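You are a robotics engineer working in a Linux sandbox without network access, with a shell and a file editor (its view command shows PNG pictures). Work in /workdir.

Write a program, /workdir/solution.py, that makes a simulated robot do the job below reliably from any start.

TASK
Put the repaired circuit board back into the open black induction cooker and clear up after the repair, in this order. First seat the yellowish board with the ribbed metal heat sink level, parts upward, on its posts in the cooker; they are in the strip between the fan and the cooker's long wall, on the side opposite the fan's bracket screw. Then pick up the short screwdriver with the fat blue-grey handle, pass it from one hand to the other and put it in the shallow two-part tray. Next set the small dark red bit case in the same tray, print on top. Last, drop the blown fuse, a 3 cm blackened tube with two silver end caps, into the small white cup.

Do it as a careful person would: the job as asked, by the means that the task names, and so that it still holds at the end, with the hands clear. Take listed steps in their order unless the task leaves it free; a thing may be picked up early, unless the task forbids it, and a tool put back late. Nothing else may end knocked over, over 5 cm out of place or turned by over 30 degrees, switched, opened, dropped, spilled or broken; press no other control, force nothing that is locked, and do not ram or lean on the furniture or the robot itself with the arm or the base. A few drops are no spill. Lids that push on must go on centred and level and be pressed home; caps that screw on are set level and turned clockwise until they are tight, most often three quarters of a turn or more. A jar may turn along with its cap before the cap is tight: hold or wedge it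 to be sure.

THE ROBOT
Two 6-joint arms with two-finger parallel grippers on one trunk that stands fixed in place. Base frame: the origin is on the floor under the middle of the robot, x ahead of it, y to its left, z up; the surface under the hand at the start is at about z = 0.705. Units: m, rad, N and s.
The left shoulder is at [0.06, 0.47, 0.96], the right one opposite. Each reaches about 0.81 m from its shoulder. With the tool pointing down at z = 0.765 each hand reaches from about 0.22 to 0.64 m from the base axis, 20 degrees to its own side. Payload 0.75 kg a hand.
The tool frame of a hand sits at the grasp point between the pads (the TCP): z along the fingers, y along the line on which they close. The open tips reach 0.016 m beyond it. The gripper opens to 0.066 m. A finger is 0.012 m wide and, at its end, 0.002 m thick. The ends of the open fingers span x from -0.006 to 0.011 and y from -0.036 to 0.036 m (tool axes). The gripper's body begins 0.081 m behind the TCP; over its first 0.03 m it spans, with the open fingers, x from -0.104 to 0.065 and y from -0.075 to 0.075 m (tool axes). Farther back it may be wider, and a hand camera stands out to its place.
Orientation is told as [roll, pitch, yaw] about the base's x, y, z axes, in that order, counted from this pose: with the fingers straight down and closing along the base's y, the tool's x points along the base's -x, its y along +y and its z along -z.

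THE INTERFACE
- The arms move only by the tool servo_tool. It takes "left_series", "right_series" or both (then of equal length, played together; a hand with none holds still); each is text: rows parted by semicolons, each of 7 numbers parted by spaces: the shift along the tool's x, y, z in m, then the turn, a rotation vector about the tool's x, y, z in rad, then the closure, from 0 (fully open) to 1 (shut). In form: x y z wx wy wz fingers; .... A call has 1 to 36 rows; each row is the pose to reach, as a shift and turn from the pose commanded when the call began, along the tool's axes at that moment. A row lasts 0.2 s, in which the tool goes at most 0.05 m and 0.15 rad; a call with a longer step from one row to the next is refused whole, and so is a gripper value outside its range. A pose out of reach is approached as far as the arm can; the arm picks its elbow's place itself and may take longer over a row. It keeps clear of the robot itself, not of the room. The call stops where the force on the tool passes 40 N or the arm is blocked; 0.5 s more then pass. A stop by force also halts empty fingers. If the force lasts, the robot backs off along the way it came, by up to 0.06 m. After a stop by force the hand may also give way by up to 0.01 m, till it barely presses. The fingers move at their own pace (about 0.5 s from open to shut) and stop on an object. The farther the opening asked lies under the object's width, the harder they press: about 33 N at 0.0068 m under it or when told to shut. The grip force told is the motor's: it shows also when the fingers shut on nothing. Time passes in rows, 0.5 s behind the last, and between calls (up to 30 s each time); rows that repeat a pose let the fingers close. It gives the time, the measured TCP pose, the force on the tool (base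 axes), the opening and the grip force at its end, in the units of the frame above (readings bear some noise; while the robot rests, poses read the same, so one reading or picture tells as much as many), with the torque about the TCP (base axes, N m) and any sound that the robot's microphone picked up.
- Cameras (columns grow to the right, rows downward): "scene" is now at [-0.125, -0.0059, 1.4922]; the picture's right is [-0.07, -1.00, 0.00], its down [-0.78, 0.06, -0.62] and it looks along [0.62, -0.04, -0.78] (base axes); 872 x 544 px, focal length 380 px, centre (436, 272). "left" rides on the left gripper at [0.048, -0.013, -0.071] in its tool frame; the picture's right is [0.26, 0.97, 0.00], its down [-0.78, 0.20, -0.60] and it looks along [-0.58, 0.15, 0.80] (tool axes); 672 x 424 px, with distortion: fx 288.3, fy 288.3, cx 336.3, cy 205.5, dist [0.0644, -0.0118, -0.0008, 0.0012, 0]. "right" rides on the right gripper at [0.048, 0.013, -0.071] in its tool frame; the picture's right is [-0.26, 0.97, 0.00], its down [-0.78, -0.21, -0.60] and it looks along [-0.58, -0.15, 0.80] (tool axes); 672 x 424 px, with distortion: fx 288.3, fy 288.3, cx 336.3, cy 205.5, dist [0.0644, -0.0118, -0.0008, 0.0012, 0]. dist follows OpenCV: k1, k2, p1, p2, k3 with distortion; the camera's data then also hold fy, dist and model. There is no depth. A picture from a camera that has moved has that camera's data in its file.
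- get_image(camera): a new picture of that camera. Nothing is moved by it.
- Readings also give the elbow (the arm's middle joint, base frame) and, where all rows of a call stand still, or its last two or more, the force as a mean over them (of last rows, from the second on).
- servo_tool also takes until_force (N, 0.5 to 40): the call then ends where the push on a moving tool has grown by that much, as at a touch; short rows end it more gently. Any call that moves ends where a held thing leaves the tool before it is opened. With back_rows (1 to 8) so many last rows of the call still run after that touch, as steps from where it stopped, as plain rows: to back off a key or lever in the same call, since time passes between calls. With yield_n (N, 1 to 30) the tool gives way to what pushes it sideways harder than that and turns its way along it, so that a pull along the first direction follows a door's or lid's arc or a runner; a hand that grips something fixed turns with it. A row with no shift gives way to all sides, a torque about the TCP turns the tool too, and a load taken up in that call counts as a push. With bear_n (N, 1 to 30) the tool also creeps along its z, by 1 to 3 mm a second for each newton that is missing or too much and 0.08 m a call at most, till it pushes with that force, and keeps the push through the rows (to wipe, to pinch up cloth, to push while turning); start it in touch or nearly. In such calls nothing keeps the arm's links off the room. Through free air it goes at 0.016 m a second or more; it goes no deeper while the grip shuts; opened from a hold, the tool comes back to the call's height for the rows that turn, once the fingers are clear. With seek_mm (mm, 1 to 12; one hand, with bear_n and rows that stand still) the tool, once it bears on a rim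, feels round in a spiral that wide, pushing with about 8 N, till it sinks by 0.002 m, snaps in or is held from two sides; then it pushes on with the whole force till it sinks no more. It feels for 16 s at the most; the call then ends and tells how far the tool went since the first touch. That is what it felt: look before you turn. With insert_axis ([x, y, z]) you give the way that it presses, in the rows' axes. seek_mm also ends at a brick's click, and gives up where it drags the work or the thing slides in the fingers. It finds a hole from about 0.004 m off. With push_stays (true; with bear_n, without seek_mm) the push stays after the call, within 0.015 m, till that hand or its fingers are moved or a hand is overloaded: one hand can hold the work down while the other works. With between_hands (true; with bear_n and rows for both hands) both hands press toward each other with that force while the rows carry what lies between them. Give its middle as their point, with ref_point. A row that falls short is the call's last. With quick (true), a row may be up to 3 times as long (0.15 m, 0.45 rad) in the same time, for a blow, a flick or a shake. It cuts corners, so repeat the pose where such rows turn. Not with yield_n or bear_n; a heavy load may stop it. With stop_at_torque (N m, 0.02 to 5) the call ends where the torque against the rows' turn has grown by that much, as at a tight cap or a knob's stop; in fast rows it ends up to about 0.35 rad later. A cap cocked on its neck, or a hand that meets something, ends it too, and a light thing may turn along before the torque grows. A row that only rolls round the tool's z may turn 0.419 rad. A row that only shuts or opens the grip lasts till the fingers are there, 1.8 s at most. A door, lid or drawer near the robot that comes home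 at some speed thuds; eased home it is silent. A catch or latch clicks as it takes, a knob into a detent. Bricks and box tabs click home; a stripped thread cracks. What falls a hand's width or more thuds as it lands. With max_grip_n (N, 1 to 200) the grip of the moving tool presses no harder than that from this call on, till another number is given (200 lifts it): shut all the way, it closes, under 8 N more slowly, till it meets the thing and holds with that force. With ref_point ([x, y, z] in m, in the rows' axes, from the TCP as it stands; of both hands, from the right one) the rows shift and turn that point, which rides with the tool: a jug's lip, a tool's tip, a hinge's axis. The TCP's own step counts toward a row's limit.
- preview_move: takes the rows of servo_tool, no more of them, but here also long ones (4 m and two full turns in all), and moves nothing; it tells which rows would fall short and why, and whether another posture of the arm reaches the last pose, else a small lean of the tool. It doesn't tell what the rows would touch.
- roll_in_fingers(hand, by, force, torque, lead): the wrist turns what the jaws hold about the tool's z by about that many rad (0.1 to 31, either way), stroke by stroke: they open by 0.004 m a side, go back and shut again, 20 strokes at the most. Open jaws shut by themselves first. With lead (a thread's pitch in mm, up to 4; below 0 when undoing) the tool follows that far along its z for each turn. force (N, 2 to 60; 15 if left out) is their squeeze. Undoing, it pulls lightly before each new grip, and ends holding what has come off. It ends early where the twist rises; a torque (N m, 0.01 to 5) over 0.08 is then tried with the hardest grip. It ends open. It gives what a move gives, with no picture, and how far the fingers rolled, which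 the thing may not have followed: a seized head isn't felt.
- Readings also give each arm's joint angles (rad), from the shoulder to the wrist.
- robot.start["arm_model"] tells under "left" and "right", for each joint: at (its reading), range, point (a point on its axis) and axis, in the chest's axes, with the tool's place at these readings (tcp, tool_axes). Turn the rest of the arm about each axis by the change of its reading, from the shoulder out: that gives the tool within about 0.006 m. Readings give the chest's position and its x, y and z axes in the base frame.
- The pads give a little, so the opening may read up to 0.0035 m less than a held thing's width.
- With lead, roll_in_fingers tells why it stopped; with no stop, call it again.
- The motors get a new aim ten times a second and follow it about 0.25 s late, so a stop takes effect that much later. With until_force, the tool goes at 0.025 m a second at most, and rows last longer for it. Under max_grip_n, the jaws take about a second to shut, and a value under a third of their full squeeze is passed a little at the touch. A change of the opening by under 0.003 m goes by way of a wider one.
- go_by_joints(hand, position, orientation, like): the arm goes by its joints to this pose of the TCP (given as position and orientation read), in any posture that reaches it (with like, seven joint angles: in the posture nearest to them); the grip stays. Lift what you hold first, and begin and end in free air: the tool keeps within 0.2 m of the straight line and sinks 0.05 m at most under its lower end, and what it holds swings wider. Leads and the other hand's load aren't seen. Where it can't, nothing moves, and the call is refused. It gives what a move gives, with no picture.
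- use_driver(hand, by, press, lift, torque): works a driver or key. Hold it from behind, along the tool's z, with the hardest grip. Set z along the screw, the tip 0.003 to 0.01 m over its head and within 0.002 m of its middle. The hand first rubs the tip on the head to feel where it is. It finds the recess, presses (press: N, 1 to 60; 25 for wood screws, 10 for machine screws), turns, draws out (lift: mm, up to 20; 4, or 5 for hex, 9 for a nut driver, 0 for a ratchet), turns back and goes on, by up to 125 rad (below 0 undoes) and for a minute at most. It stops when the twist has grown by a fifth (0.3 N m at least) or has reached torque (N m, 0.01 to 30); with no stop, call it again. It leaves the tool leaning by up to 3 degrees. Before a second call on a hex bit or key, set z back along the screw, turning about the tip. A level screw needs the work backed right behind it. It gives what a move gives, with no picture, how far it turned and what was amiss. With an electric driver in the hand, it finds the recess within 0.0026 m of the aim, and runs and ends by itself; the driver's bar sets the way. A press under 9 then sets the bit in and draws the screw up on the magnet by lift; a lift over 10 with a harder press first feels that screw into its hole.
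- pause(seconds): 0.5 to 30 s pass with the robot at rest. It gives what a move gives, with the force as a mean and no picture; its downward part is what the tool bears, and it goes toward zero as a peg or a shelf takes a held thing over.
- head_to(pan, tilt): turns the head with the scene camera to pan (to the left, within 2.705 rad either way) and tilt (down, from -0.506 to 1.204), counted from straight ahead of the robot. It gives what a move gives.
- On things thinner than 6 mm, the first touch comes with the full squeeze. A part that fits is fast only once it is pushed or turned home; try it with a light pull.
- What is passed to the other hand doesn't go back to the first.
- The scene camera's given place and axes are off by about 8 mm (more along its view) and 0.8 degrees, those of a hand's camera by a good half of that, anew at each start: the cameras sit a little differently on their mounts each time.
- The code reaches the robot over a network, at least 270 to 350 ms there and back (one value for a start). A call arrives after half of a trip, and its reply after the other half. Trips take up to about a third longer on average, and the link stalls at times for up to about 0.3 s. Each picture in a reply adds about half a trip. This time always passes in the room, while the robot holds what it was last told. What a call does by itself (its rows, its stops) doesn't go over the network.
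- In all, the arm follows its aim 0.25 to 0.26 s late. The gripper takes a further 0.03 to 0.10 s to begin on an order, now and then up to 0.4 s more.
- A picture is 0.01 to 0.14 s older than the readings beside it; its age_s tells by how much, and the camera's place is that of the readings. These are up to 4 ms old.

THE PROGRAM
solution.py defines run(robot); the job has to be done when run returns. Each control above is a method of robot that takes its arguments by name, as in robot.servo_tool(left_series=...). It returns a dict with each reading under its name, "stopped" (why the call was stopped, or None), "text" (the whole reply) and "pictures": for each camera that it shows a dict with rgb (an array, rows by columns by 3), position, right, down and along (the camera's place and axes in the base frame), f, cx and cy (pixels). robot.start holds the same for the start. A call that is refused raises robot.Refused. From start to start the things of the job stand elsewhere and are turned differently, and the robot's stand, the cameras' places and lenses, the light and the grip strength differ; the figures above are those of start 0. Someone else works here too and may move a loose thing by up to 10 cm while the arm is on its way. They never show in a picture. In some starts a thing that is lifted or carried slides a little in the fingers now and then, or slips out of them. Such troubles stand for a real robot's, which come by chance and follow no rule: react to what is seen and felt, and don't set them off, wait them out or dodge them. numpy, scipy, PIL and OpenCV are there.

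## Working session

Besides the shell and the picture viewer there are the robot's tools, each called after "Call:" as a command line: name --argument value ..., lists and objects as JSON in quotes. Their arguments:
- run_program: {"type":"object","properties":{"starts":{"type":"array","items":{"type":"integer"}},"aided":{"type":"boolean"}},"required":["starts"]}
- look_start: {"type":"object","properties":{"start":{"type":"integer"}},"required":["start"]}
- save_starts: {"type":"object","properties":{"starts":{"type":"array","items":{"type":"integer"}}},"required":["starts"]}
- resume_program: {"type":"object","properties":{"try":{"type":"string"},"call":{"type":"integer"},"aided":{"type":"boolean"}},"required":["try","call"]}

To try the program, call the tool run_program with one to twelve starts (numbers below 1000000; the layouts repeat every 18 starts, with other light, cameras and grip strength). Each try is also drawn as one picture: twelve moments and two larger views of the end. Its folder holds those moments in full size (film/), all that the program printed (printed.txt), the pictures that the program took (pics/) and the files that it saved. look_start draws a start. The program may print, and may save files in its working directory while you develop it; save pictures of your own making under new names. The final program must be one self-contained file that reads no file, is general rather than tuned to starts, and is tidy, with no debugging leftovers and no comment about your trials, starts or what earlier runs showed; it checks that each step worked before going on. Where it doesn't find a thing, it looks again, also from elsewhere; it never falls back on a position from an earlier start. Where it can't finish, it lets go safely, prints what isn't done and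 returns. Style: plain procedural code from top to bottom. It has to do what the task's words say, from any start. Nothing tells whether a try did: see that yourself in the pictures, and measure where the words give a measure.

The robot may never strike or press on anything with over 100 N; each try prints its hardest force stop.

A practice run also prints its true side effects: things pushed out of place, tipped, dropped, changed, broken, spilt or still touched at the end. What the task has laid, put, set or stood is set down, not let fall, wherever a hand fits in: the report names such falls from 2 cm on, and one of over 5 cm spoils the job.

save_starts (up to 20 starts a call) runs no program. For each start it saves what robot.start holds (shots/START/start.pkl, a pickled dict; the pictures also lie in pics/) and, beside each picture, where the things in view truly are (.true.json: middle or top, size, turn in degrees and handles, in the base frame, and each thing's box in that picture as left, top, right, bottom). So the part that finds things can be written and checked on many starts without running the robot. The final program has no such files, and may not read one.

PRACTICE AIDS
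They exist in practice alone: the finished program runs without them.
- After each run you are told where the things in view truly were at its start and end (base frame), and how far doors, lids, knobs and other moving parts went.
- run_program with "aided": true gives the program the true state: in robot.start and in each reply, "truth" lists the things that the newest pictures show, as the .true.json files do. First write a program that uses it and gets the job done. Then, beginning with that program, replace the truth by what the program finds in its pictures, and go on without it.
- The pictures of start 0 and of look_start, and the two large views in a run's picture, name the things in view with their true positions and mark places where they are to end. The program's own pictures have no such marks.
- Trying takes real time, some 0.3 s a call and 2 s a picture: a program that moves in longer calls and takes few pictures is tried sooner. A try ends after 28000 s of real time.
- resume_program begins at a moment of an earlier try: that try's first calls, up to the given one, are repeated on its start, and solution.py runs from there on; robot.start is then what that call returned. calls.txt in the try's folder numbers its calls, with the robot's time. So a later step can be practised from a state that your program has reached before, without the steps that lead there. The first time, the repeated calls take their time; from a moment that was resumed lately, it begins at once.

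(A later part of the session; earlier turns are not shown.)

```bash
cd /workdir; cat src/c_calib.py src/d_find.py
```

```text
# ---------------------------------------------------------------- calibration

# The cooker's frame lies in the middle of its screw bosses, level with their tops.
# Its y runs along the long walls, away from the fan; the board's posts are toward +x.
# Bright round marks in the cooker: seven bosses and the fan's label.
MARKS = np.array([[120.8, 168.8, 0], [121.8, 21.3, 0], [121.4, -170.1, 0], [-121.4, -166.7, 0],
                  [-123.7, 10.6, 0], [-120.8, 168.0, 0], [-7.1, 164.7, 0], [-24.2, -66.7, -1.9]]) / 1000
# How each looks: its radius, then its brightness in quarters of that from the middle out.
MARK_LOOKS = [(0.0064, [0, 1, 0.85, 0.55, 0])] * 7 + [(0.013, [0.9, 0.9, 1, 1, 0])]
COOKER_ERROR = np.array([0.012, 0.012, 0.025])


def unpack(job, state):
    """The cooker's pose and both arms' errors, from unknowns counted in their likely sizes."""
    x, y, yaw = state[:3] * COOKER_ERROR
    errors = dict(zip(SIDES, state[3:].reshape(2, -1) * ARM_ERROR))
    return job.rough_cooker @ twist([x, y, 0, 0, 0, yaw]), errors


def mark_pixels(job, state, view, marks):
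    cooker, errors = unpack(job, state)
    eye = eye_pose(view.arm, view.q, errors[view.arm.name])
    return to_pixels(view, carry(inv(eye) @ cooker, MARKS[marks])).ravel()


def round_spots(view, centre, radius, shades, reach):
    """Pixels near a point that show a level round mark, each with how well it fits."""
    cell = radius / 8
    grid = plane_grid(shift(*centre), reach + 11 * cell, cell)
    patch = sample(np.sqrt(view.image.mean(2)), project(view, grid))
    quarters = norm(plane_grid(np.eye(4), 10 * cell, cell), axis=2) / radius * 4
    blur = 0.9 * norm(view.pose[:3, 3] - centre) / view.focal[0] / cell
    pattern = cv2.GaussianBlur(np.float32(np.interp(quarters - 0.5, range(5), shades)), (0, 0), blur)
    fit = cv2.matchTemplate(patch, pattern, cv2.TM_CCOEFF_NORMED)
    peaks = (fit == cv2.dilate(fit, np.ones((11, 11)))) & (fit > 0.65)
    spots = []
    for row, column in np.argwhere(peaks[1:-1, 1:-1]) + 1:
        lines = fit[row, column - 1:column + 2], fit[row - 1:row + 2, column]
        offset = [(a - c) / (2 * min(a - 2 * b + c, -1e-6)) for a, b, c in lines]
        spot = grid[row + 10, column + 10] + np.r_[offset, 0] * cell
        sight = view.pose[:3, 3] - spot
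        if sight[2] > 0.45 * norm(sight) and visible(view, plane_grid(shift(*spot), radius, radius)).all():
            spots.append((project(view, spot), fit[row, column]))
    return spots


def match_marks(job, view):
    """The likeliest pairing of the cooker's marks with spots in the picture."""
    marks = np.arange(len(MARKS))
    expected = mark_pixels(job, job.state, view, marks)
    slopes = np.transpose([mark_pixels(job, job.state + 0.01 * unit, view, marks) - expected
                           for unit in np.eye(len(job.state))]) / 0.01
    spread = slopes @ job.doubt @ slopes.T
    spread += np.diag(0.8 + 0.003 * np.diag(spread))
    guesses = [(0.0, [], expected, spread)]
    for mark, centre in zip(marks, carry(job.cooker, MARKS)):
        rows = slice(2 * mark, 2 * mark + 2)
        stray = 3.5 * np.sqrt(np.trace(spread[rows, rows]))
        if norm(expected[rows] - view.centre) > 400 + min(stray, 100):
            continue
        reach = min(stray * norm(centre - view.pose[:3, 3]) / view.focal[0], 0.12)
        spots = round_spots(view, centre, *MARK_LOOKS[mark], reach)
        for score, pairs, mean, cov in list(guesses):
            weight = inv(cov[rows, rows])
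            gain = cov[:, rows] @ weight
            for pixel, fit in spots:
                miss = pixel - mean[rows]
                merit = 7 + 14 * (fit - 0.8) + (np.log(np.linalg.det(weight)) - miss @ weight @ miss) / 2
                if miss @ weight @ miss < 16:
                    guesses.append((score + merit, pairs + [(mark, pixel)], mean + gain @ miss,
                                    cov - gain @ cov[rows]))
        guesses = sorted(guesses, key=lambda guess: -guess[0])[:300]
    return guesses[0][:2]


def calibrate(job, view, least_score=6):
    """Refit the cooker's pose and the arms' errors with the marks that this view shows."""
    aim_view(view)
    score, pairs = match_marks(job, view)
    if score < least_score:
        return 0
    job.sightings[id(view)] = (view, [mark for mark, _ in pairs], np.ravel([pixel for _, pixel in pairs]))

    def misfit(state):
        misses = np.concatenate([mark_pixels(job, state, seen, marks) - pixels
                                 for seen, marks, pixels in job.sightings.values()]) / 0.4
        return np.r_[misses / (1 + (misses / 3)**2)**0.25, state]

    fit = least_squares(misfit, job.state, method="lm", xtol=1e-4, ftol=1e-5)
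    job.state, job.doubt = fit.x, inv(fit.jac.T @ fit.jac)
    job.cooker, errors = unpack(job, job.state)
    for hand, arm in job.arms.items():
        arm.error = errors[hand]
    aim_view(view)
    return len(pairs)


def begin_calibration(job, cooker):
    job.cooker = job.rough_cooker = cooker
    job.state = np.zeros(len(COOKER_ERROR) + 2 * len(ARM_ERROR))
    job.doubt = np.eye(len(job.state))
    job.sightings = {}
    for arm in job.arms.values():
        arm.error = 0 * ARM_ERROR


# ---------------------------------------------------------------- what things look like

def lathe(*rings, axis=2):
    """Points of a round body from (place on the axis, radius) pairs in mm."""
    angles = np.arange(20) * np.pi / 10
    points = [[radius * np.cos(a), radius * np.sin(a), place] for place, radius in rings for a in angles]
    return np.roll(points, axis - 2, axis=1) / 1000


def model(name, symmetry, level, parts, patches=(), wobble=(0.005, 0.005), sure=0.4):
    """A thing made of convex parts (points, colour) and of patches that have no sharp outline.

    Flat parts are markings on the others. Symmetry is how often it looks alike in a turn, 0 if
    round. Level is the usual height of its origin over the bench, wobble its likely tilt about x and y,
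    sure the score from which on it counts as found.
    """
    shapes, colours = zip(*parts, *patches)
    points = np.concatenate(shapes)
    return Record(name=name, symmetry=symmetry, shapes=shapes, colours=colours, sharp=len(parts), points=points,
                  level=TABLE_HEIGHT + level, wobble=wobble, sure=sure, radius=norm(points, axis=1).max())


TAN, DARK, BLUE, GREY_BLUE = (180, 150, 98), (46, 50, 52), (25, 91, 140), (50, 66, 78)
WHITE, SHADED, STEEL, CAPACITOR = (210, 205, 185), (155, 152, 135), (140, 143, 140), (66, 66, 62)

COOKER = model("cooker", 1, 0.03,
               [(box([-141, 141], [-184, 184], [-30, 4]), (55, 55, 55)),
                (lathe((-2, 14)) + MARKS[7] * [1, 1, 0], WHITE)])
LAMP = model("lamp", 0, 0.296,
             [(carry(SHADE_TILT, lathe((0, 90), (30, 87), (60, 74), (85, 56), (95, 45))), BLUE),
              (carry(SHADE_TILT, lathe((115, 40), (148, 39), (160, 28))), BLUE)], wobble=(0.03, 0.03))
BOARD = model("board", 1, 0.04,
              [(box([-85, 85], [-41, 41], [-1.6, 0]), (170, 145, 75)),
               (box([13, 83], [-5, 39], [0, 24.6]), (130, 128, 118)),
               (box([14.5, 40.7], [-39.5, -8.3], [0, 24]), CAPACITOR),
               (box([57.5, 81.8], [-39.4, -10.1], [0, 24]), CAPACITOR),
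               (box([-79.7, -40.6], [-33.5, -10.2], [0, 23.6]), CAPACITOR)],
              [(lathe((0, 14), (11, 14)) + [-0.002, -0.025, 0], (100, 60, 25))], wobble=(0.05, 0.05))
SCREWDRIVER = model("screwdriver", 1, 0.012,
                    [(lathe((-44, 7), (-39.5, 9.8), (-30, 10.2), (-15, 10), (8, 7.8), (14, 5.5), axis=0), GREY_BLUE),
                     (lathe((14, 3.8), (30, 3.6), axis=0), (42, 46, 47)),
                     (lathe((30, 2.5), (39, 2.3), (44, 1), axis=0), STEEL)], wobble=(0.001, 0.06))
FUSE = model("fuse", 2, 0.01,
             [(lathe((-9, 2.8), (9, 2.8), axis=0), (54, 54, 48)),
              *[(np.r_[box([9, 15.5], [-2.6, 2.6], [1]), box([9, 15.5], [-1, 1], [3])] * [end, 1, 1], STEEL)
                for end in (1, -1)]], wobble=(0.001, 0.3), sure=0.48)
CASE = model("bit case", 2, 0.016,
             [(np.r_[box([-29.5, 29.5], [-14.5, 14.5], [-13, -3]), box([-28, 28], [-13, 13], [-15.8, -0.2])],
               (90, 45, 48))],
             [(box([-15, 15], [-3.5, 3.5], [0]), (160, 130, 128))], wobble=(0.02, 0.02))
TRAY = model("tray", 2, 0.022,
             [(box([-74.5, 74.5], [-49.5, 49.5], [-22, 0]), SHADED), (box([-75, 75], [-50, 50], [0]), WHITE),
              *[(box([1.2, 72.7], [-47.7, 47.7], [0]) * [side, 1, 1], SHADED) for side in (1, -1)]],
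             [(box([12, 62], [-36, 36], [-8]) * [side, 1, 1], WHITE) for side in (1, -1)])
CUP = model("cup", 0, 0.05,
            [(lathe((-50, 23), (0, 29.8)), (120, 125, 118)), (lathe((0, 30.2)), WHITE),
             (lathe((0, 28)), (130, 138, 130))])


# ---------------------------------------------------------------- finding things

OPPONENTS = np.float32([[0.6, 1.5, 0.8], [0.6, 0, -1.6], [0.6, -1.5, 0.8]])
TONE_WEIGHTS = np.float32([0.5, 1.6, 2.5])
# How much an offset in brightness, or in a hue, counts against a match.
TONE_OFFSETS = [0.03, 0.25, 0.1]


def tones(colours):
    """Brightness and two hues, to which light and colour cast only add a constant."""
    return np.log(np.float32(colours) + 18) @ OPPONENTS * TONE_WEIGHTS


def painted(thing, eye, flatten, size):
    """A square picture of the parts' numbers, counted from 1; flatten says where a point falls."""
    image = np.zeros((size, size), np.uint8)
    depths = [norm(shape - eye, axis=1).max() * np.ptp(shape, axis=0).all() for shape in thing.shapes]
    for k in np.argsort(np.negative(depths), kind="stable"):
        outline = cv2.convexHull(np.int32(flatten(thing.shapes[k]) * 16))
        cv2.fillConvexPoly(image, outline, int(k + 1), shift=4)
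    return image


def shrunk(image):
    """A third of the size, with the middle kept."""
    return cv2.blur(np.float32(image), (5, 5))[::3, ::3]


def pattern_of(thing, yaw, eye, size, cell, ground):
    """The turned thing's tones as the eye sees them in the plane of its origin, and their weights."""
    def flatten(points):
        points = carry(turn(z=yaw), points)
        return 3 * size + 3 / cell * (eye + (points - eye) * eye[2] / (eye[2] - points[:, 2:]))[:, :2]

    parts = painted(thing, carry(turn(z=-yaw), eye), flatten, 6 * size + 1)
    around = cv2.dilate(parts, cv2.getStructuringElement(cv2.MORPH_ELLIPSE, (15, 15)))
    return tones(shrunk(np.array([ground, *thing.colours])[parts])), shrunk(0.3 * (parts > 0) + 0.7 * (around > 0))


def search(thing, views, plane, reach, yaws, ground, cell):
    """Poses with their origin in this plane where the thing matches, best first, with scores up to 1."""
    def summed(layer, kernel):
        return cv2.filter2D(layer, -1, kernel)[size:-size, size:-size]

    size, steps = int(1.35 * thing.radius / cell) + 4, round(reach / cell)
    grid = plane_grid(plane, (size + steps) * cell, cell / 3)
    shared, total, cover = np.zeros((3, len(yaws), 2 * steps + 1, 2 * steps + 1))
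    for view in views:
        seen = np.float32(visible(view, grid[::3, ::3]))
        picture = tones(shrunk(sample(view.image, project(view, grid)))) * seen[..., None]
        layers = np.dstack([seen, picture, (picture**2).sum(2)])
        for k, yaw in enumerate(yaws):
            pattern, weight = pattern_of(thing, yaw, (inv(plane) @ view.pose)[:3, 3], size, cell, ground)
            mean = (pattern * weight[..., None]).sum((0, 1)) / weight.sum()
            pattern -= mean
            count, *sums, squares = np.moveaxis(summed(layers, weight), 2, 0)
            count = np.maximum(count, 1)
            cover[k] = np.maximum(cover[k], count / weight.sum())
            power = weight * (pattern**2).sum(2)
            total[k] += squares + 0.9 * summed(seen, power) + 0.1 * power.sum()
            for c, offset in enumerate(TONE_OFFSETS):
                shown = summed(seen, weight * pattern[..., c])
                shared[k] += 2 * (summed(picture[..., c], weight * pattern[..., c]) - shown * sums[c] / count)
                total[k] += (offset * (sums[c] - shown - mean[c] * count)**2 - sums[c]**2 - shown**2) / count
    scores = shared / total * np.sqrt(cover)
    best = scores.max(0)
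    peaks = sorted(np.argwhere(best == cv2.dilate(best, np.ones((9, 9)))), key=lambda at: -best[tuple(at)])
    return [(best[y, x], plane @ twist([(x - steps) * cell, (y - steps) * cell, 0, 0, 0, yaws[scores[:, y, x].argmax()]]))
            for y, x in peaks[:4]]


def matches(thing, views, plane, reach, ground, swing=np.pi):
    """Search coarsely, then finely round the best places."""
    cell = np.clip(thing.radius / 16, 0.0016, 0.012)
    swing = min(swing, np.pi / thing.symmetry) if thing.symmetry else 0
    found = search(thing, views, plane, reach, np.linspace(-swing, swing, 2 * int(swing / 0.17) + 1), ground, cell)
    yaws = np.linspace(-0.12, 0.12, 7) if swing else [0]
    return [search(thing, views, pose, 2 * cell, yaws, ground, cell * 0.6)[0]
            for score, pose in found if score >= found[0][0] - 0.22]


def outline_of(thing, pose, view, ground):
    """Visible points of the parts' outlines, with their normals in the picture, colour steps and parts."""
    def flatten(points):
        local = carry(to_camera, points)
        return 500 + 300 * np.clip(local[:, :2] / np.maximum(local[:, 2:], 0.005), -20, 20)

    to_camera = inv(view.pose) @ pose
    parts = painted(thing, inv(to_camera)[:3, 3], flatten, 1000)
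    palette = np.array([ground, *thing.colours]) @ OPPONENTS
    found = []
    for k, shape in enumerate(thing.shapes[:thing.sharp], 1):
        ring = shape[cv2.convexHull(np.float32(flatten(shape)), returnPoints=False).ravel()]
        ring = np.r_[ring, ring[:1]]
        way = np.r_[0, np.cumsum(norm(np.diff(ring, axis=0), axis=1))]
        marks = np.arange(0, way[-1], max(thing.radius / 30, 0.001))
        points, ahead = [np.transpose([np.interp(marks + d, way, c, period=way[-1]) for c in ring.T])
                         for d in (0, 0.0001)]
        normals = (flatten(ahead) - flatten(points))[:, ::-1] * [1, -1]
        normals /= norm(normals, axis=1, keepdims=True) + 1e-9
        inside, outside = [parts[tuple(np.clip(flatten(points) + d * normals + 0.5, 0, 999).astype(int).T[::-1])]
                           for d in (-1.2, 2)]
        steps = palette[outside] - palette[k]
        good = (inside == k) & (norm(steps, axis=1) > 25) & visible(view, carry(pose, points))
        found.append(np.c_[points, normals, steps, inside, abs(ahead - points).argmax(1)][good])
    found = np.concatenate(found)
    return Record(view=view, points=found[:, :3], normals=found[:, 3:5], steps=found[:, 5:8], parts=found[:, 8],
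                  lengthwise=found[:, 9] == 0)


def add_edges(outline, pose, reach):
    """Give each point of an outline the pixel of the likeliest edge near it, and that edge's clearness."""
    view, normals, steps = outline.view, outline.normals[:, None], outline.steps
    offsets = np.arange(-2 * reach - 1, 2 * reach + 1.01, 0.25)
    lines = project(view, carry(pose, outline.points))[:, None] + normals * offsets[:, None]
    profile = sum(sample(view.image, lines + normals[..., ::-1] * [d, -d]) for d in (-1, 0, 1)) / 3 @ OPPONENTS
    rise = np.einsum("nsc,nc->ns", profile[:, 6:] - profile[:, :-6], steps) / (steps**2).sum(1, keepdims=True)
    peaks = (rise[:, 1:-1] >= rise[:, 2:]) & (rise[:, 1:-1] >= rise[:, :-2])
    clearness = np.clip(rise[:, 1:-1] * peaks, 0, 1)
    best = np.arange(len(lines)), (clearness * np.exp(-(offsets[4:-4] / reach)**2 / 2)).argmax(1)
    outline.pixels, outline.clearness = lines[:, 4:-4][best], np.clip(clearness[best] * 4 - 0.2, 0, 1)
    return outline


def refine(thing, views, pose, leeway, ground, reaches=(4, 3, 2, 1.5, 1.5)):
    """Fit the thing's outlines to the edges; leeway is how far each of the pose's six numbers may be off.

    Returns a score up to 1, which is low where a part or a direction lacks its edges, and the pose.
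    """
    def misses(change):
        moved = pose @ twist(change * leeway)
        return np.concatenate([((project(o.view, carry(moved, o.points)) - o.pixels) * o.normals).sum(1)
                               for o in outlines])

    def misfit(change):
        miss = misses(change)
        return np.r_[miss * np.sqrt(clearness / (1 + (3 * miss / reach)**2)**0.75), change]

    change, fitted = np.zeros(6), pose
    for reach in reaches:
        outlines = [outline_of(thing, fitted, view, ground) for view in views]
        outlines = [add_edges(outline, fitted, reach) for outline in outlines if len(outline.points)]
        if not outlines:
            return 0.0, pose
        clearness = np.concatenate([outline.clearness for outline in outlines])
        change = least_squares(misfit, change, method="lm", xtol=1e-3).x
        fitted = pose @ twist(change * leeway)
    hits, parts = clearness * (abs(misses(change)) < 1.3), np.concatenate([o.parts for o in outlines])
    shares = [(hits[parts == k].sum() + 0.4) / ((parts == k).sum() + 2) for k in np.unique(parts)]
    lengthwise = np.concatenate([o.lengthwise for o in outlines])
    ways = [(hits[way].sum() + 0.8) / (way.sum() + 2) for way in (lengthwise, ~lengthwise)]
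    return min(np.exp(np.mean(np.log(shares))) * len(hits) / (len(hits) + 10), *ways), fitted


def ground_at(job, thing, place):
    """The colour that a thing at this place is seen against."""
    if thing is not TRAY and in_tray(job, place):
        return WHITE
    in_cooker = (abs(carry(inv(job.cooker), place)[:2]) < [0.14, 0.185]).all()
    return DARK if thing is LAMP or in_cooker and thing is not COOKER else TAN


def in_tray(job, place):
    tray = job.last_seen.get(TRAY.name)
    return tray is not None and (abs(carry(inv(tray), place)[:2]) < [0.072, 0.046]).all()


def fine_cell(thing):
    return max(thing.radius / 27, 0.0008)


def look_distance(thing):
    return 0.17 + 0.6 * thing.radius


def from_afar(view, thing, pose):
    """A close view, shrunk to the scale of an ordinary look."""
    scale = min(norm(pose[:3, 3] - view.pose[:3, 3]) / look_distance(thing), 1)
    image = cv2.resize(view.image, None, fx=scale, fy=scale, interpolation=cv2.INTER_AREA)
    return Record(image=image, pose=view.pose, focal=view.focal * scale, centre=(view.centre + 0.5) * scale - 0.5,
                  distortion=view.distortion, blockers=view.blockers)


def judge(thing, views, start, leeway, ground):
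    """Refine a pose and score it by both colours and edges."""
    views = [from_afar(view, thing, start) for view in views]
    edges, pose = refine(thing, views, start, np.array(leeway), ground)
    colours, _ = search(thing, views, pose, 0, [0], ground, fine_cell(thing))[0]
    return (colours + edges) / 2, pose


def fits_near(job, thing, views, plane, reach, swing=np.pi):
    """Scored poses of the thing near a place, best first."""
    leeway = [0.003, 0.003, 0.002, *thing.wobble, 0.05]
    starts, fits = [], []
    for ground in {ground_at(job, thing, place) for place in plane_grid(plane, reach, reach).reshape(-1, 3)}:
        starts += [(score, pose) for score, pose in matches(thing, views, plane, reach, ground, swing)
                   if reach < 0.05 or ground_at(job, thing, pose[:3, 3]) == ground]
    for _, start in sorted(starts, key=lambda found: -found[0]):
        if all(norm(start[:3, 3] - pose[:3, 3]) > 0.004 for _, pose in fits):
            fits.append(judge(thing, views, start, leeway, ground_at(job, thing, start[:3, 3])))
    return sorted(fits, key=lambda fit: -fit[0]) or [(0.0, plane)]
```

```bash
cd /workdir; cat src/e_look.py src/f_hold.py
```

```text
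# ---------------------------------------------------------------- looking for things

LIKELY = 0.3


def find_cooker(job):
    """Draw the hands back from the bench, and find cooker and lamp with the scene camera."""
    for arm in job.arms.values():
        here = where(arm)
        if here[0, 3] > 0.28 and here[2, 3] > 0.93:
            move(job, arm, placed(here, np.array([0.27, here[1, 3], here[2, 3]])), within=0.03)
        park(job, arm)
    for pan, tilt in [(0.0, 0.95), (0.15, 0.85), (-0.15, 1.05)]:
        take_reading(job, job.robot.head_to(pan=pan, tilt=tilt))
        job.scene = take_view(job)
        score, cooker = fits_near(job, COOKER, [job.scene], shift(0.45, 0.05, BOSS_HEIGHT), 0.2, swing=0.7)[0]
        if score > LIKELY:
            job.lamp = fits_near(job, LAMP, [job.scene], shift(0.7, -0.1, LAMP.level), 0.25)[0][1][:3, 3]
            return shift(*cooker[:2, 3], BOSS_HEIGHT) @ turn(z=heading(cooker[:3, 0]))
    raise Trouble("the cooker was not found")


def get_bearings(job):
    """Find the cooker and calibrate both arms on it."""
    begin_calibration(job, find_cooker(job))
    for arm in job.arms.values():
        views = []
        for pose in survey_poses(job, arm):
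            travel(job, arm, pose)
            views.append(take_view(job, arm))
        park(job, arm)
        for least_score in (14, 6):
            marks = sum(calibrate(job, view, least_score) for view in views)
        if marks < 10:
            raise Setback(f"the {arm.name} arm could not be calibrated")
    return True


def crossing(sightings, level):
    """Where lines of sight (view, pose) meet, drawn weakly toward a height."""
    rows, targets = [[0, 0, 0.05]], [0.05 * level]
    for view, pose in sightings:
        ray = pose[:3, 3] - view.pose[:3, 3]
        across = np.eye(3) - np.outer(ray, ray) / (ray @ ray)
        rows += list(across)
        targets += list(across @ pose[:3, 3])
    return np.linalg.lstsq(rows, targets, rcond=None)[0]


def sight(job, arm, thing, place, yaws):
    """Look at a place from two sides. Returns the thing's pose if it is near there."""
    distance = look_distance(thing) + (0.07 if arm.load else 0)
    first = look_at(job, arm, place, distance, yaws[0])
    guesses = [pose for score, pose in fits_near(job, thing, [first], shift(*place), 0.12)[:3] if score > LIKELY]
    if not guesses:
        return None
    second = look_at(job, arm, guesses[0][:3, 3], distance, yaws[1], earlier=first)
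    job.views, fits = [first, second], []
    for guess in guesses:
        _, again = fits_near(job, thing, [second], guess, 0.03, swing=0.4)[0]
        centre = crossing([(first, guess), (second, again)], place[2])
        if abs(centre[2] - thing.level) < 0.004:
            centre[2] = thing.level
        if TABLE_HEIGHT - 0.003 < centre[2] < thing.level + 0.045:
            fits.append(fits_near(job, thing, job.views, placed(guess, centre), 0.006, swing=0.2)[0])
    score, pose = max(fits, key=lambda fit: fit[0], default=(0, None))
    return pose if score > thing.sure else None


def places_to_look(job, arm, thing):
    """Where the thing may be, likeliest first."""
    if thing.name in job.last_seen:
        last = job.last_seen[thing.name][:3, 3]
        yield from [last + [x, y, 0] for x, y in [(0, 0), (0.07, 0), (0, 0.08), (-0.08, 0), (0, -0.08)]]
    if thing in (TRAY, CASE, CUP):
        plane = shift(job.cooker[0, 3] + 0.06, job.cooker[1, 3] + 0.15 * arm.side, thing.level)
        yield from [pose[:3, 3] for _, pose in fits_near(job, thing, [job.scene], plane, 0.26)[:3]]
    for x, y in [(0, 0.09), (0.08, 0.09), (-0.06, 0), (0.06, -0.08), (-0.04, 0.28), (0.12, 0.28), (0.2, 0.05)]:
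        yield np.r_[carry(job.cooker, [x, y * arm.side, 0])[:2], thing.level]


def find(job, arm, thing):
    """Look for the thing until it is found, the second time from other sides."""
    park(job, other(job, arm))
    if not arm.load and arm.closure:
        set_fingers(job, arm, FULL_OPENING)
    for yaws in ([0.1, -1.3 * arm.side], [-0.8 * arm.side, 0.7 * arm.side]):
        for place in places_to_look(job, arm, thing):
            try:
                pose = sight(job, arm, thing, place, yaws)
            except OutOfReach:
                continue
            if pose is not None:
                job.last_seen[thing.name] = pose
                return pose
    raise Trouble(f"the {thing.name} was not found")


def confirm(job, arm, thing):
    """Look from where the hand is whether the thing is still in its place, and note that place afresh."""
    views, pose = [take_view(job, arm)], job.last_seen[thing.name]
    ground = ground_at(job, thing, pose[:3, 3])
    _, nearby = search(thing, views, pose, 0.005, [0], ground, fine_cell(thing))[0]
    fits = [judge(thing, views, start, [0.003, 0.003, 0.0001, 0.001, 0.001, 0.02], ground) for start in (pose, nearby)]
    score, pose = max(fits, key=lambda fit: fit[0])
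    if score > LIKELY:
        job.last_seen[thing.name] = pose
    return score > LIKELY


# ---------------------------------------------------------------- taking hold and letting go

# What fingers must not land on, as blocks in the frames of cooker, tray and cup.
COOKER_WALLS = [(-143, -138, -186, 186, 4), (138, 143, -186, 186, 4), (-143, 143, -186, -181, 4),
                (-143, 143, 181, 186, 4), (45, 126, -157, 13, 5),
                *[(x - 7, x + 7, y - 7, y + 7, 0) for x, y, _ in MARKS[:7] * 1000]]
WALLS = {TRAY.name: [(-75, 75, -50, -48, 0), (-75, 75, 48, 50, 0),
                     *[(x - 1, x + 1, -50, 50, 0) for x in (-74, 0, 74)]],
         CUP.name: [(-27, 27, -27, 27, 0)]}
# The fingers open by this much more than a thing's width.
SLACK = 0.011


def grip_at(along, depth, lean, yaw=0.0, roll=0.0):
    """A hand pose astride a thing's x axis, with the fingertips so far below that axis."""
    tips = shift(depth * np.tan(lean), 0, -depth)
    return twist([along, 0, 0, roll, 0, 0]) @ turn(z=yaw) @ tips @ DOWN @ turn(y=-lean) @ shift(0, 0, -TIP)


def grip_width(thing, grip):
    return 0.026 if thing is BOARD else np.ptp(thing.points @ grip[:3, 1])


def over(pose):
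    """Where the hand stops to look before it goes down to a pose."""
    return raised(pose @ shift(0.008, 0, -0.04), 0.008)


def workable(job, arm, pose):
    """Whether the hand can come down to this pose from above."""
    return all(feasible(job, arm, each) for each in (pose, raised(pose, 0.03), over(pose)))


def good_grips(job, arm, thing, grips):
    """Those of the grips that suit the arm best and keep the fingers off walls, the very best first."""
    fixtures = [(job.cooker, COOKER_WALLS)] + [(job.last_seen[n], WALLS[n]) for n in WALLS if n in job.last_seen]
    ways = []
    for grip in grips:
        hand = job.last_seen[thing.name] @ grip
        if workable(job, arm, hand):
            fingers = carry(hand, finger_points(grip_width(thing, grip) + SLACK))
            room = min(block_gap(frame, blocks, fingers).min() for frame, blocks in fixtures)
            ways.append((150 * max(0.003 - room, 0) + tilt_of(hand @ DOWN)**2 + strain(arm, hand)
                         + 0.02 * abs(joints_for(arm, hand)[5]), grip))
    if not ways:
        raise OutOfReach(f"the {arm.name} hand cannot reach the {thing.name}")
    ways.sort(key=lambda way: way[0])
    return [grip for cost, grip in ways if cost < ways[0][0] + 0.3]


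def take_hold(job, arm, thing, grip, resting):
    """Shut the fingers on a thing. Resting is a pose of the hand in which it could be set down."""
    set_fingers(job, arm, 0, force=18 if thing is FUSE else 200)
    width = grip_width(thing, grip)
    least = max(width - 0.007, 0.0018)
    if not least < arm.opening < width + 0.004:
        raise Setback(f"the {arm.name} hand missed the {thing.name}")
    unroll = turn(x=np.arctan(grip[2, 1] / grip[1, 1])) if thing is SCREWDRIVER else np.eye(4)
    arm.load = Record(thing=thing, pose=inv(grip) @ unroll, least_opening=least, resting=resting)


def pick(job, arm, thing, grip):
    """Take hold of a thing, by a grip given in its frame, after a last look from above it."""
    travel(job, arm, over(job.last_seen[thing.name] @ grip), within=0.005)
    if not confirm(job, arm, thing):
        raise Setback(f"the {thing.name} is no longer where it was")
    goal = job.last_seen[thing.name] @ grip
    set_fingers(job, arm, grip_width(thing, grip) + SLACK)
    move(job, arm, raised(goal, 0.03), within=0.003, pace=0.012)
    move(job, arm, raised(goal, 0.011), within=0.0013, pace=0.008)
    touch_down(job, arm, goal)
    shortfall = where(arm)[2, 3] - goal[2, 3]
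    if shortfall > 0.0015:
        touch_down(job, arm, raised(goal, -min(shortfall, 0.003)))
    miss = step_to(goal, where(arm))[:3] * [1, 0, 1]
    take_hold(job, arm, thing, grip @ shift(*miss), where(arm))


def carry_to(job, arm, pose, **options):
    """Bring the held thing to a pose."""
    move(job, arm, pose @ inv(arm.load.pose), **options)


def lift(job, arm, gap):
    """Go straight up until fingers and load are so far over the bench."""
    height = next((h for h in np.arange(0.005, 0.1, 0.005) if tip_gap(job, arm, raised(where(arm), h)) > gap), 0.1)
    move(job, arm, raised(where(arm), height), within=0.008, pace=0.01)


def let_go(job, arm):
    """Open the fingers a little and draw them back."""
    if arm.load:
        job.last_seen[arm.load.thing.name] = where(arm) @ arm.load.pose
    arm.load = None
    set_fingers(job, arm, arm.opening + 0.008)
    move(job, arm, where(arm) @ shift(0, 0, -0.03), pace=0.008)
    lift(job, arm, 0.03)


def set_down(job, arm, goal):
    """Lower the hand from over the goal until its load rests, and let go."""
    move(job, arm, raised(goal, 0.028), within=0.002, pace=0.012)
    move(job, arm, raised(goal, 0.006), within=0.0015, pace=0.008)
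    touch_down(job, arm, raised(goal, -0.0015))
    let_go(job, arm)


def put_back(job, arm):
    travel(job, arm, over(arm.load.resting), within=0.006)
    set_down(job, arm, raised(arm.load.resting, 0.003))


# ---------------------------------------------------------------- room in the tray

CELL = 0.001
TRAY_FLOOR = -0.019
CASE_GRIPS = [shift(0, 0, -0.008) @ grip_at(0, 0.005 * (1 - lean), lean, yaw)
              for lean in np.arange(5) * 0.12 for yaw in (0, np.pi)]


def clutter(views, plane, half, background):
    """Which cells round a pose's origin differ from the colour that most background cells have."""
    grid = plane_grid(plane, half, CELL)
    odd, shown = np.zeros((2, *grid.shape[:2]))
    for view in views:
        seen, picture = visible(view, grid), tones(sample(view.image, project(view, grid)))
        if (seen & background).any():
            change = picture - np.median(picture[seen & background], axis=0)
            odd += seen & ((change[..., 0] < -0.55) | (change[..., 2] > 0.7))
            shown += seen
    return odd > 0.4 * np.maximum(shown, 1)


def room_map(free):
    """For each cell the distance to the nearest one that is not free; negative inside those."""
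    inside, outside = [cv2.distanceTransform(np.uint8(cells), cv2.DIST_L2, 5) for cells in (free, ~free)]
    return (inside - outside) * CELL


def room_at(room, points):
    cells = np.clip(np.round(points[..., :2] / CELL).astype(int) + len(room) // 2, 0, len(room) - 1)
    return room[cells[..., 1], cells[..., 0]]


def survey_tray(job, arm):
    """Find the tray, and map the room between its walls and beside what lies in or over it."""
    tray = find(job, arm, TRAY)
    x, y, _ = np.moveaxis(abs(plane_grid(np.eye(4), 0.11, CELL)), 2, 0)
    inside = (0.0015 < x) & (x < 0.0725) & (y < 0.0475)
    taken = clutter(job.views, tray @ shift(0, 0, -0.003), 0.11, inside) & inside
    taken = cv2.morphologyEx(np.uint8(taken), cv2.MORPH_OPEN, np.ones((2, 2))) > 0
    job.tray_room = room_map(inside), room_map(~taken)


def tray_way(job, arm, thing, grips, side):
    """The best way to lay a thing in one part of the tray: its merit, its pose in the tray's frame, the grip."""
    def merits(spots, points):
        points = spots[:, None] + points
        beside = np.minimum(room_at(others, points).min(1), 0.006)
        return np.minimum(room_at(walls, points).min(1), 0.007), beside - 0.006 * (beside < 0)

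    tray, (walls, others) = job.last_seen[TRAY.name], job.tray_room
    fingers = finger_points(np.ptp(thing.points[:, 1]) + 0.004)
    filled = np.concatenate([thing.points * [share, 1, 0] for share in np.linspace(0, 1, 9)])
    footprint = np.unique(np.round(filled / 0.002), axis=0) * 0.002
    spots = box(side * np.arange(17, 58, 2), np.arange(-24, 25, 2), [0])
    rolls = np.arange(-4, 5) * 0.15 if thing is SCREWDRIVER else [0]
    ways = []
    for yaw in np.arange(36) * np.pi / 18:
        body = np.array(merits(spots, carry(turn(z=yaw), footprint)))
        best = [k for k in np.argsort(-2 * body[0] - body[1] - room_at(walls, spots) / 50)[:80] if body[0, k] > 0]
        for grip, roll, pitch in product(grips, rolls, [0, 0.15, -0.15]) if best else ():
            pose = turn(z=yaw) @ turn(y=pitch) @ turn(x=roll)
            ends = carry(pose @ grip, fingers)
            height = TRAY_FLOOR - min(carry(pose, thing.points)[:, 2].min(), ends[:, 2].min() - 0.001)
            from_walls, from_others = np.minimum(body[:, best], merits(spots[best], ends[ends[:, 2] + height < 0.004]))
            merit = 2 * from_walls + from_others - 0.012 * tilt_of(pose @ grip @ DOWN)**2 - 0.008 * roll**2
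            pose = shift(*spots[best][merit.argmax(), :2], height) @ pose
            gap = min(lamp_gap(job, raised(tray @ pose @ grip, 0.04)), 0.045)
            ways.append((merit.max() + 0.06 * gap - 0.03 * abs(pitch), pose, grip))
    ways.sort(key=lambda way: -way[0])
    return next((way for way in ways if workable(job, arm, tray @ way[1] @ way[2])), (-1, None, None))


def tray_place(job, arm, thing, grips):
    """Where in the tray to lay a thing, and by which grip; the screwdriver leaves a part for the case."""
    ways = []
    for side in (1, -1):
        merit, place, grip = tray_way(job, arm, thing, grips, side)
        if thing is SCREWDRIVER:
            merit += max(tray_way(job, arm, CASE, CASE_GRIPS[:6], -side)[0], -0.1)
        ways.append((merit, place, grip))
    _, place, grip = max(ways, key=lambda way: way[0])
    if place is None:
        raise OutOfReach(f"the {arm.name} hand cannot reach the tray")
    return place, grip


def lay_in_tray(job, arm):
    """Set the held thing down in the tray, which is sought again if it has been moved."""
    place, grip = tray_place(job, arm, arm.load.thing, [inv(arm.load.pose)])
    travel(job, arm, over(job.last_seen[TRAY.name] @ place @ grip), within=0.006)
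    if confirm(job, arm, TRAY):
        set_down(job, arm, job.last_seen[TRAY.name] @ place @ grip)
    else:
        survey_tray(job, arm)


def rests_in_tray(job, thing):
    """Whether the thing, as last seen, lies flat on the tray's floor."""
    pose = job.last_seen[thing.name]
    if not in_tray(job, pose[:3, 3]):
        return False
    x, y, z = carry(inv(job.last_seen[TRAY.name]) @ pose, thing.points).T
    return abs(x).max() < 0.077 and abs(y).max() < 0.052 and (z.max() + z.min()) / 2 < -0.0035
```

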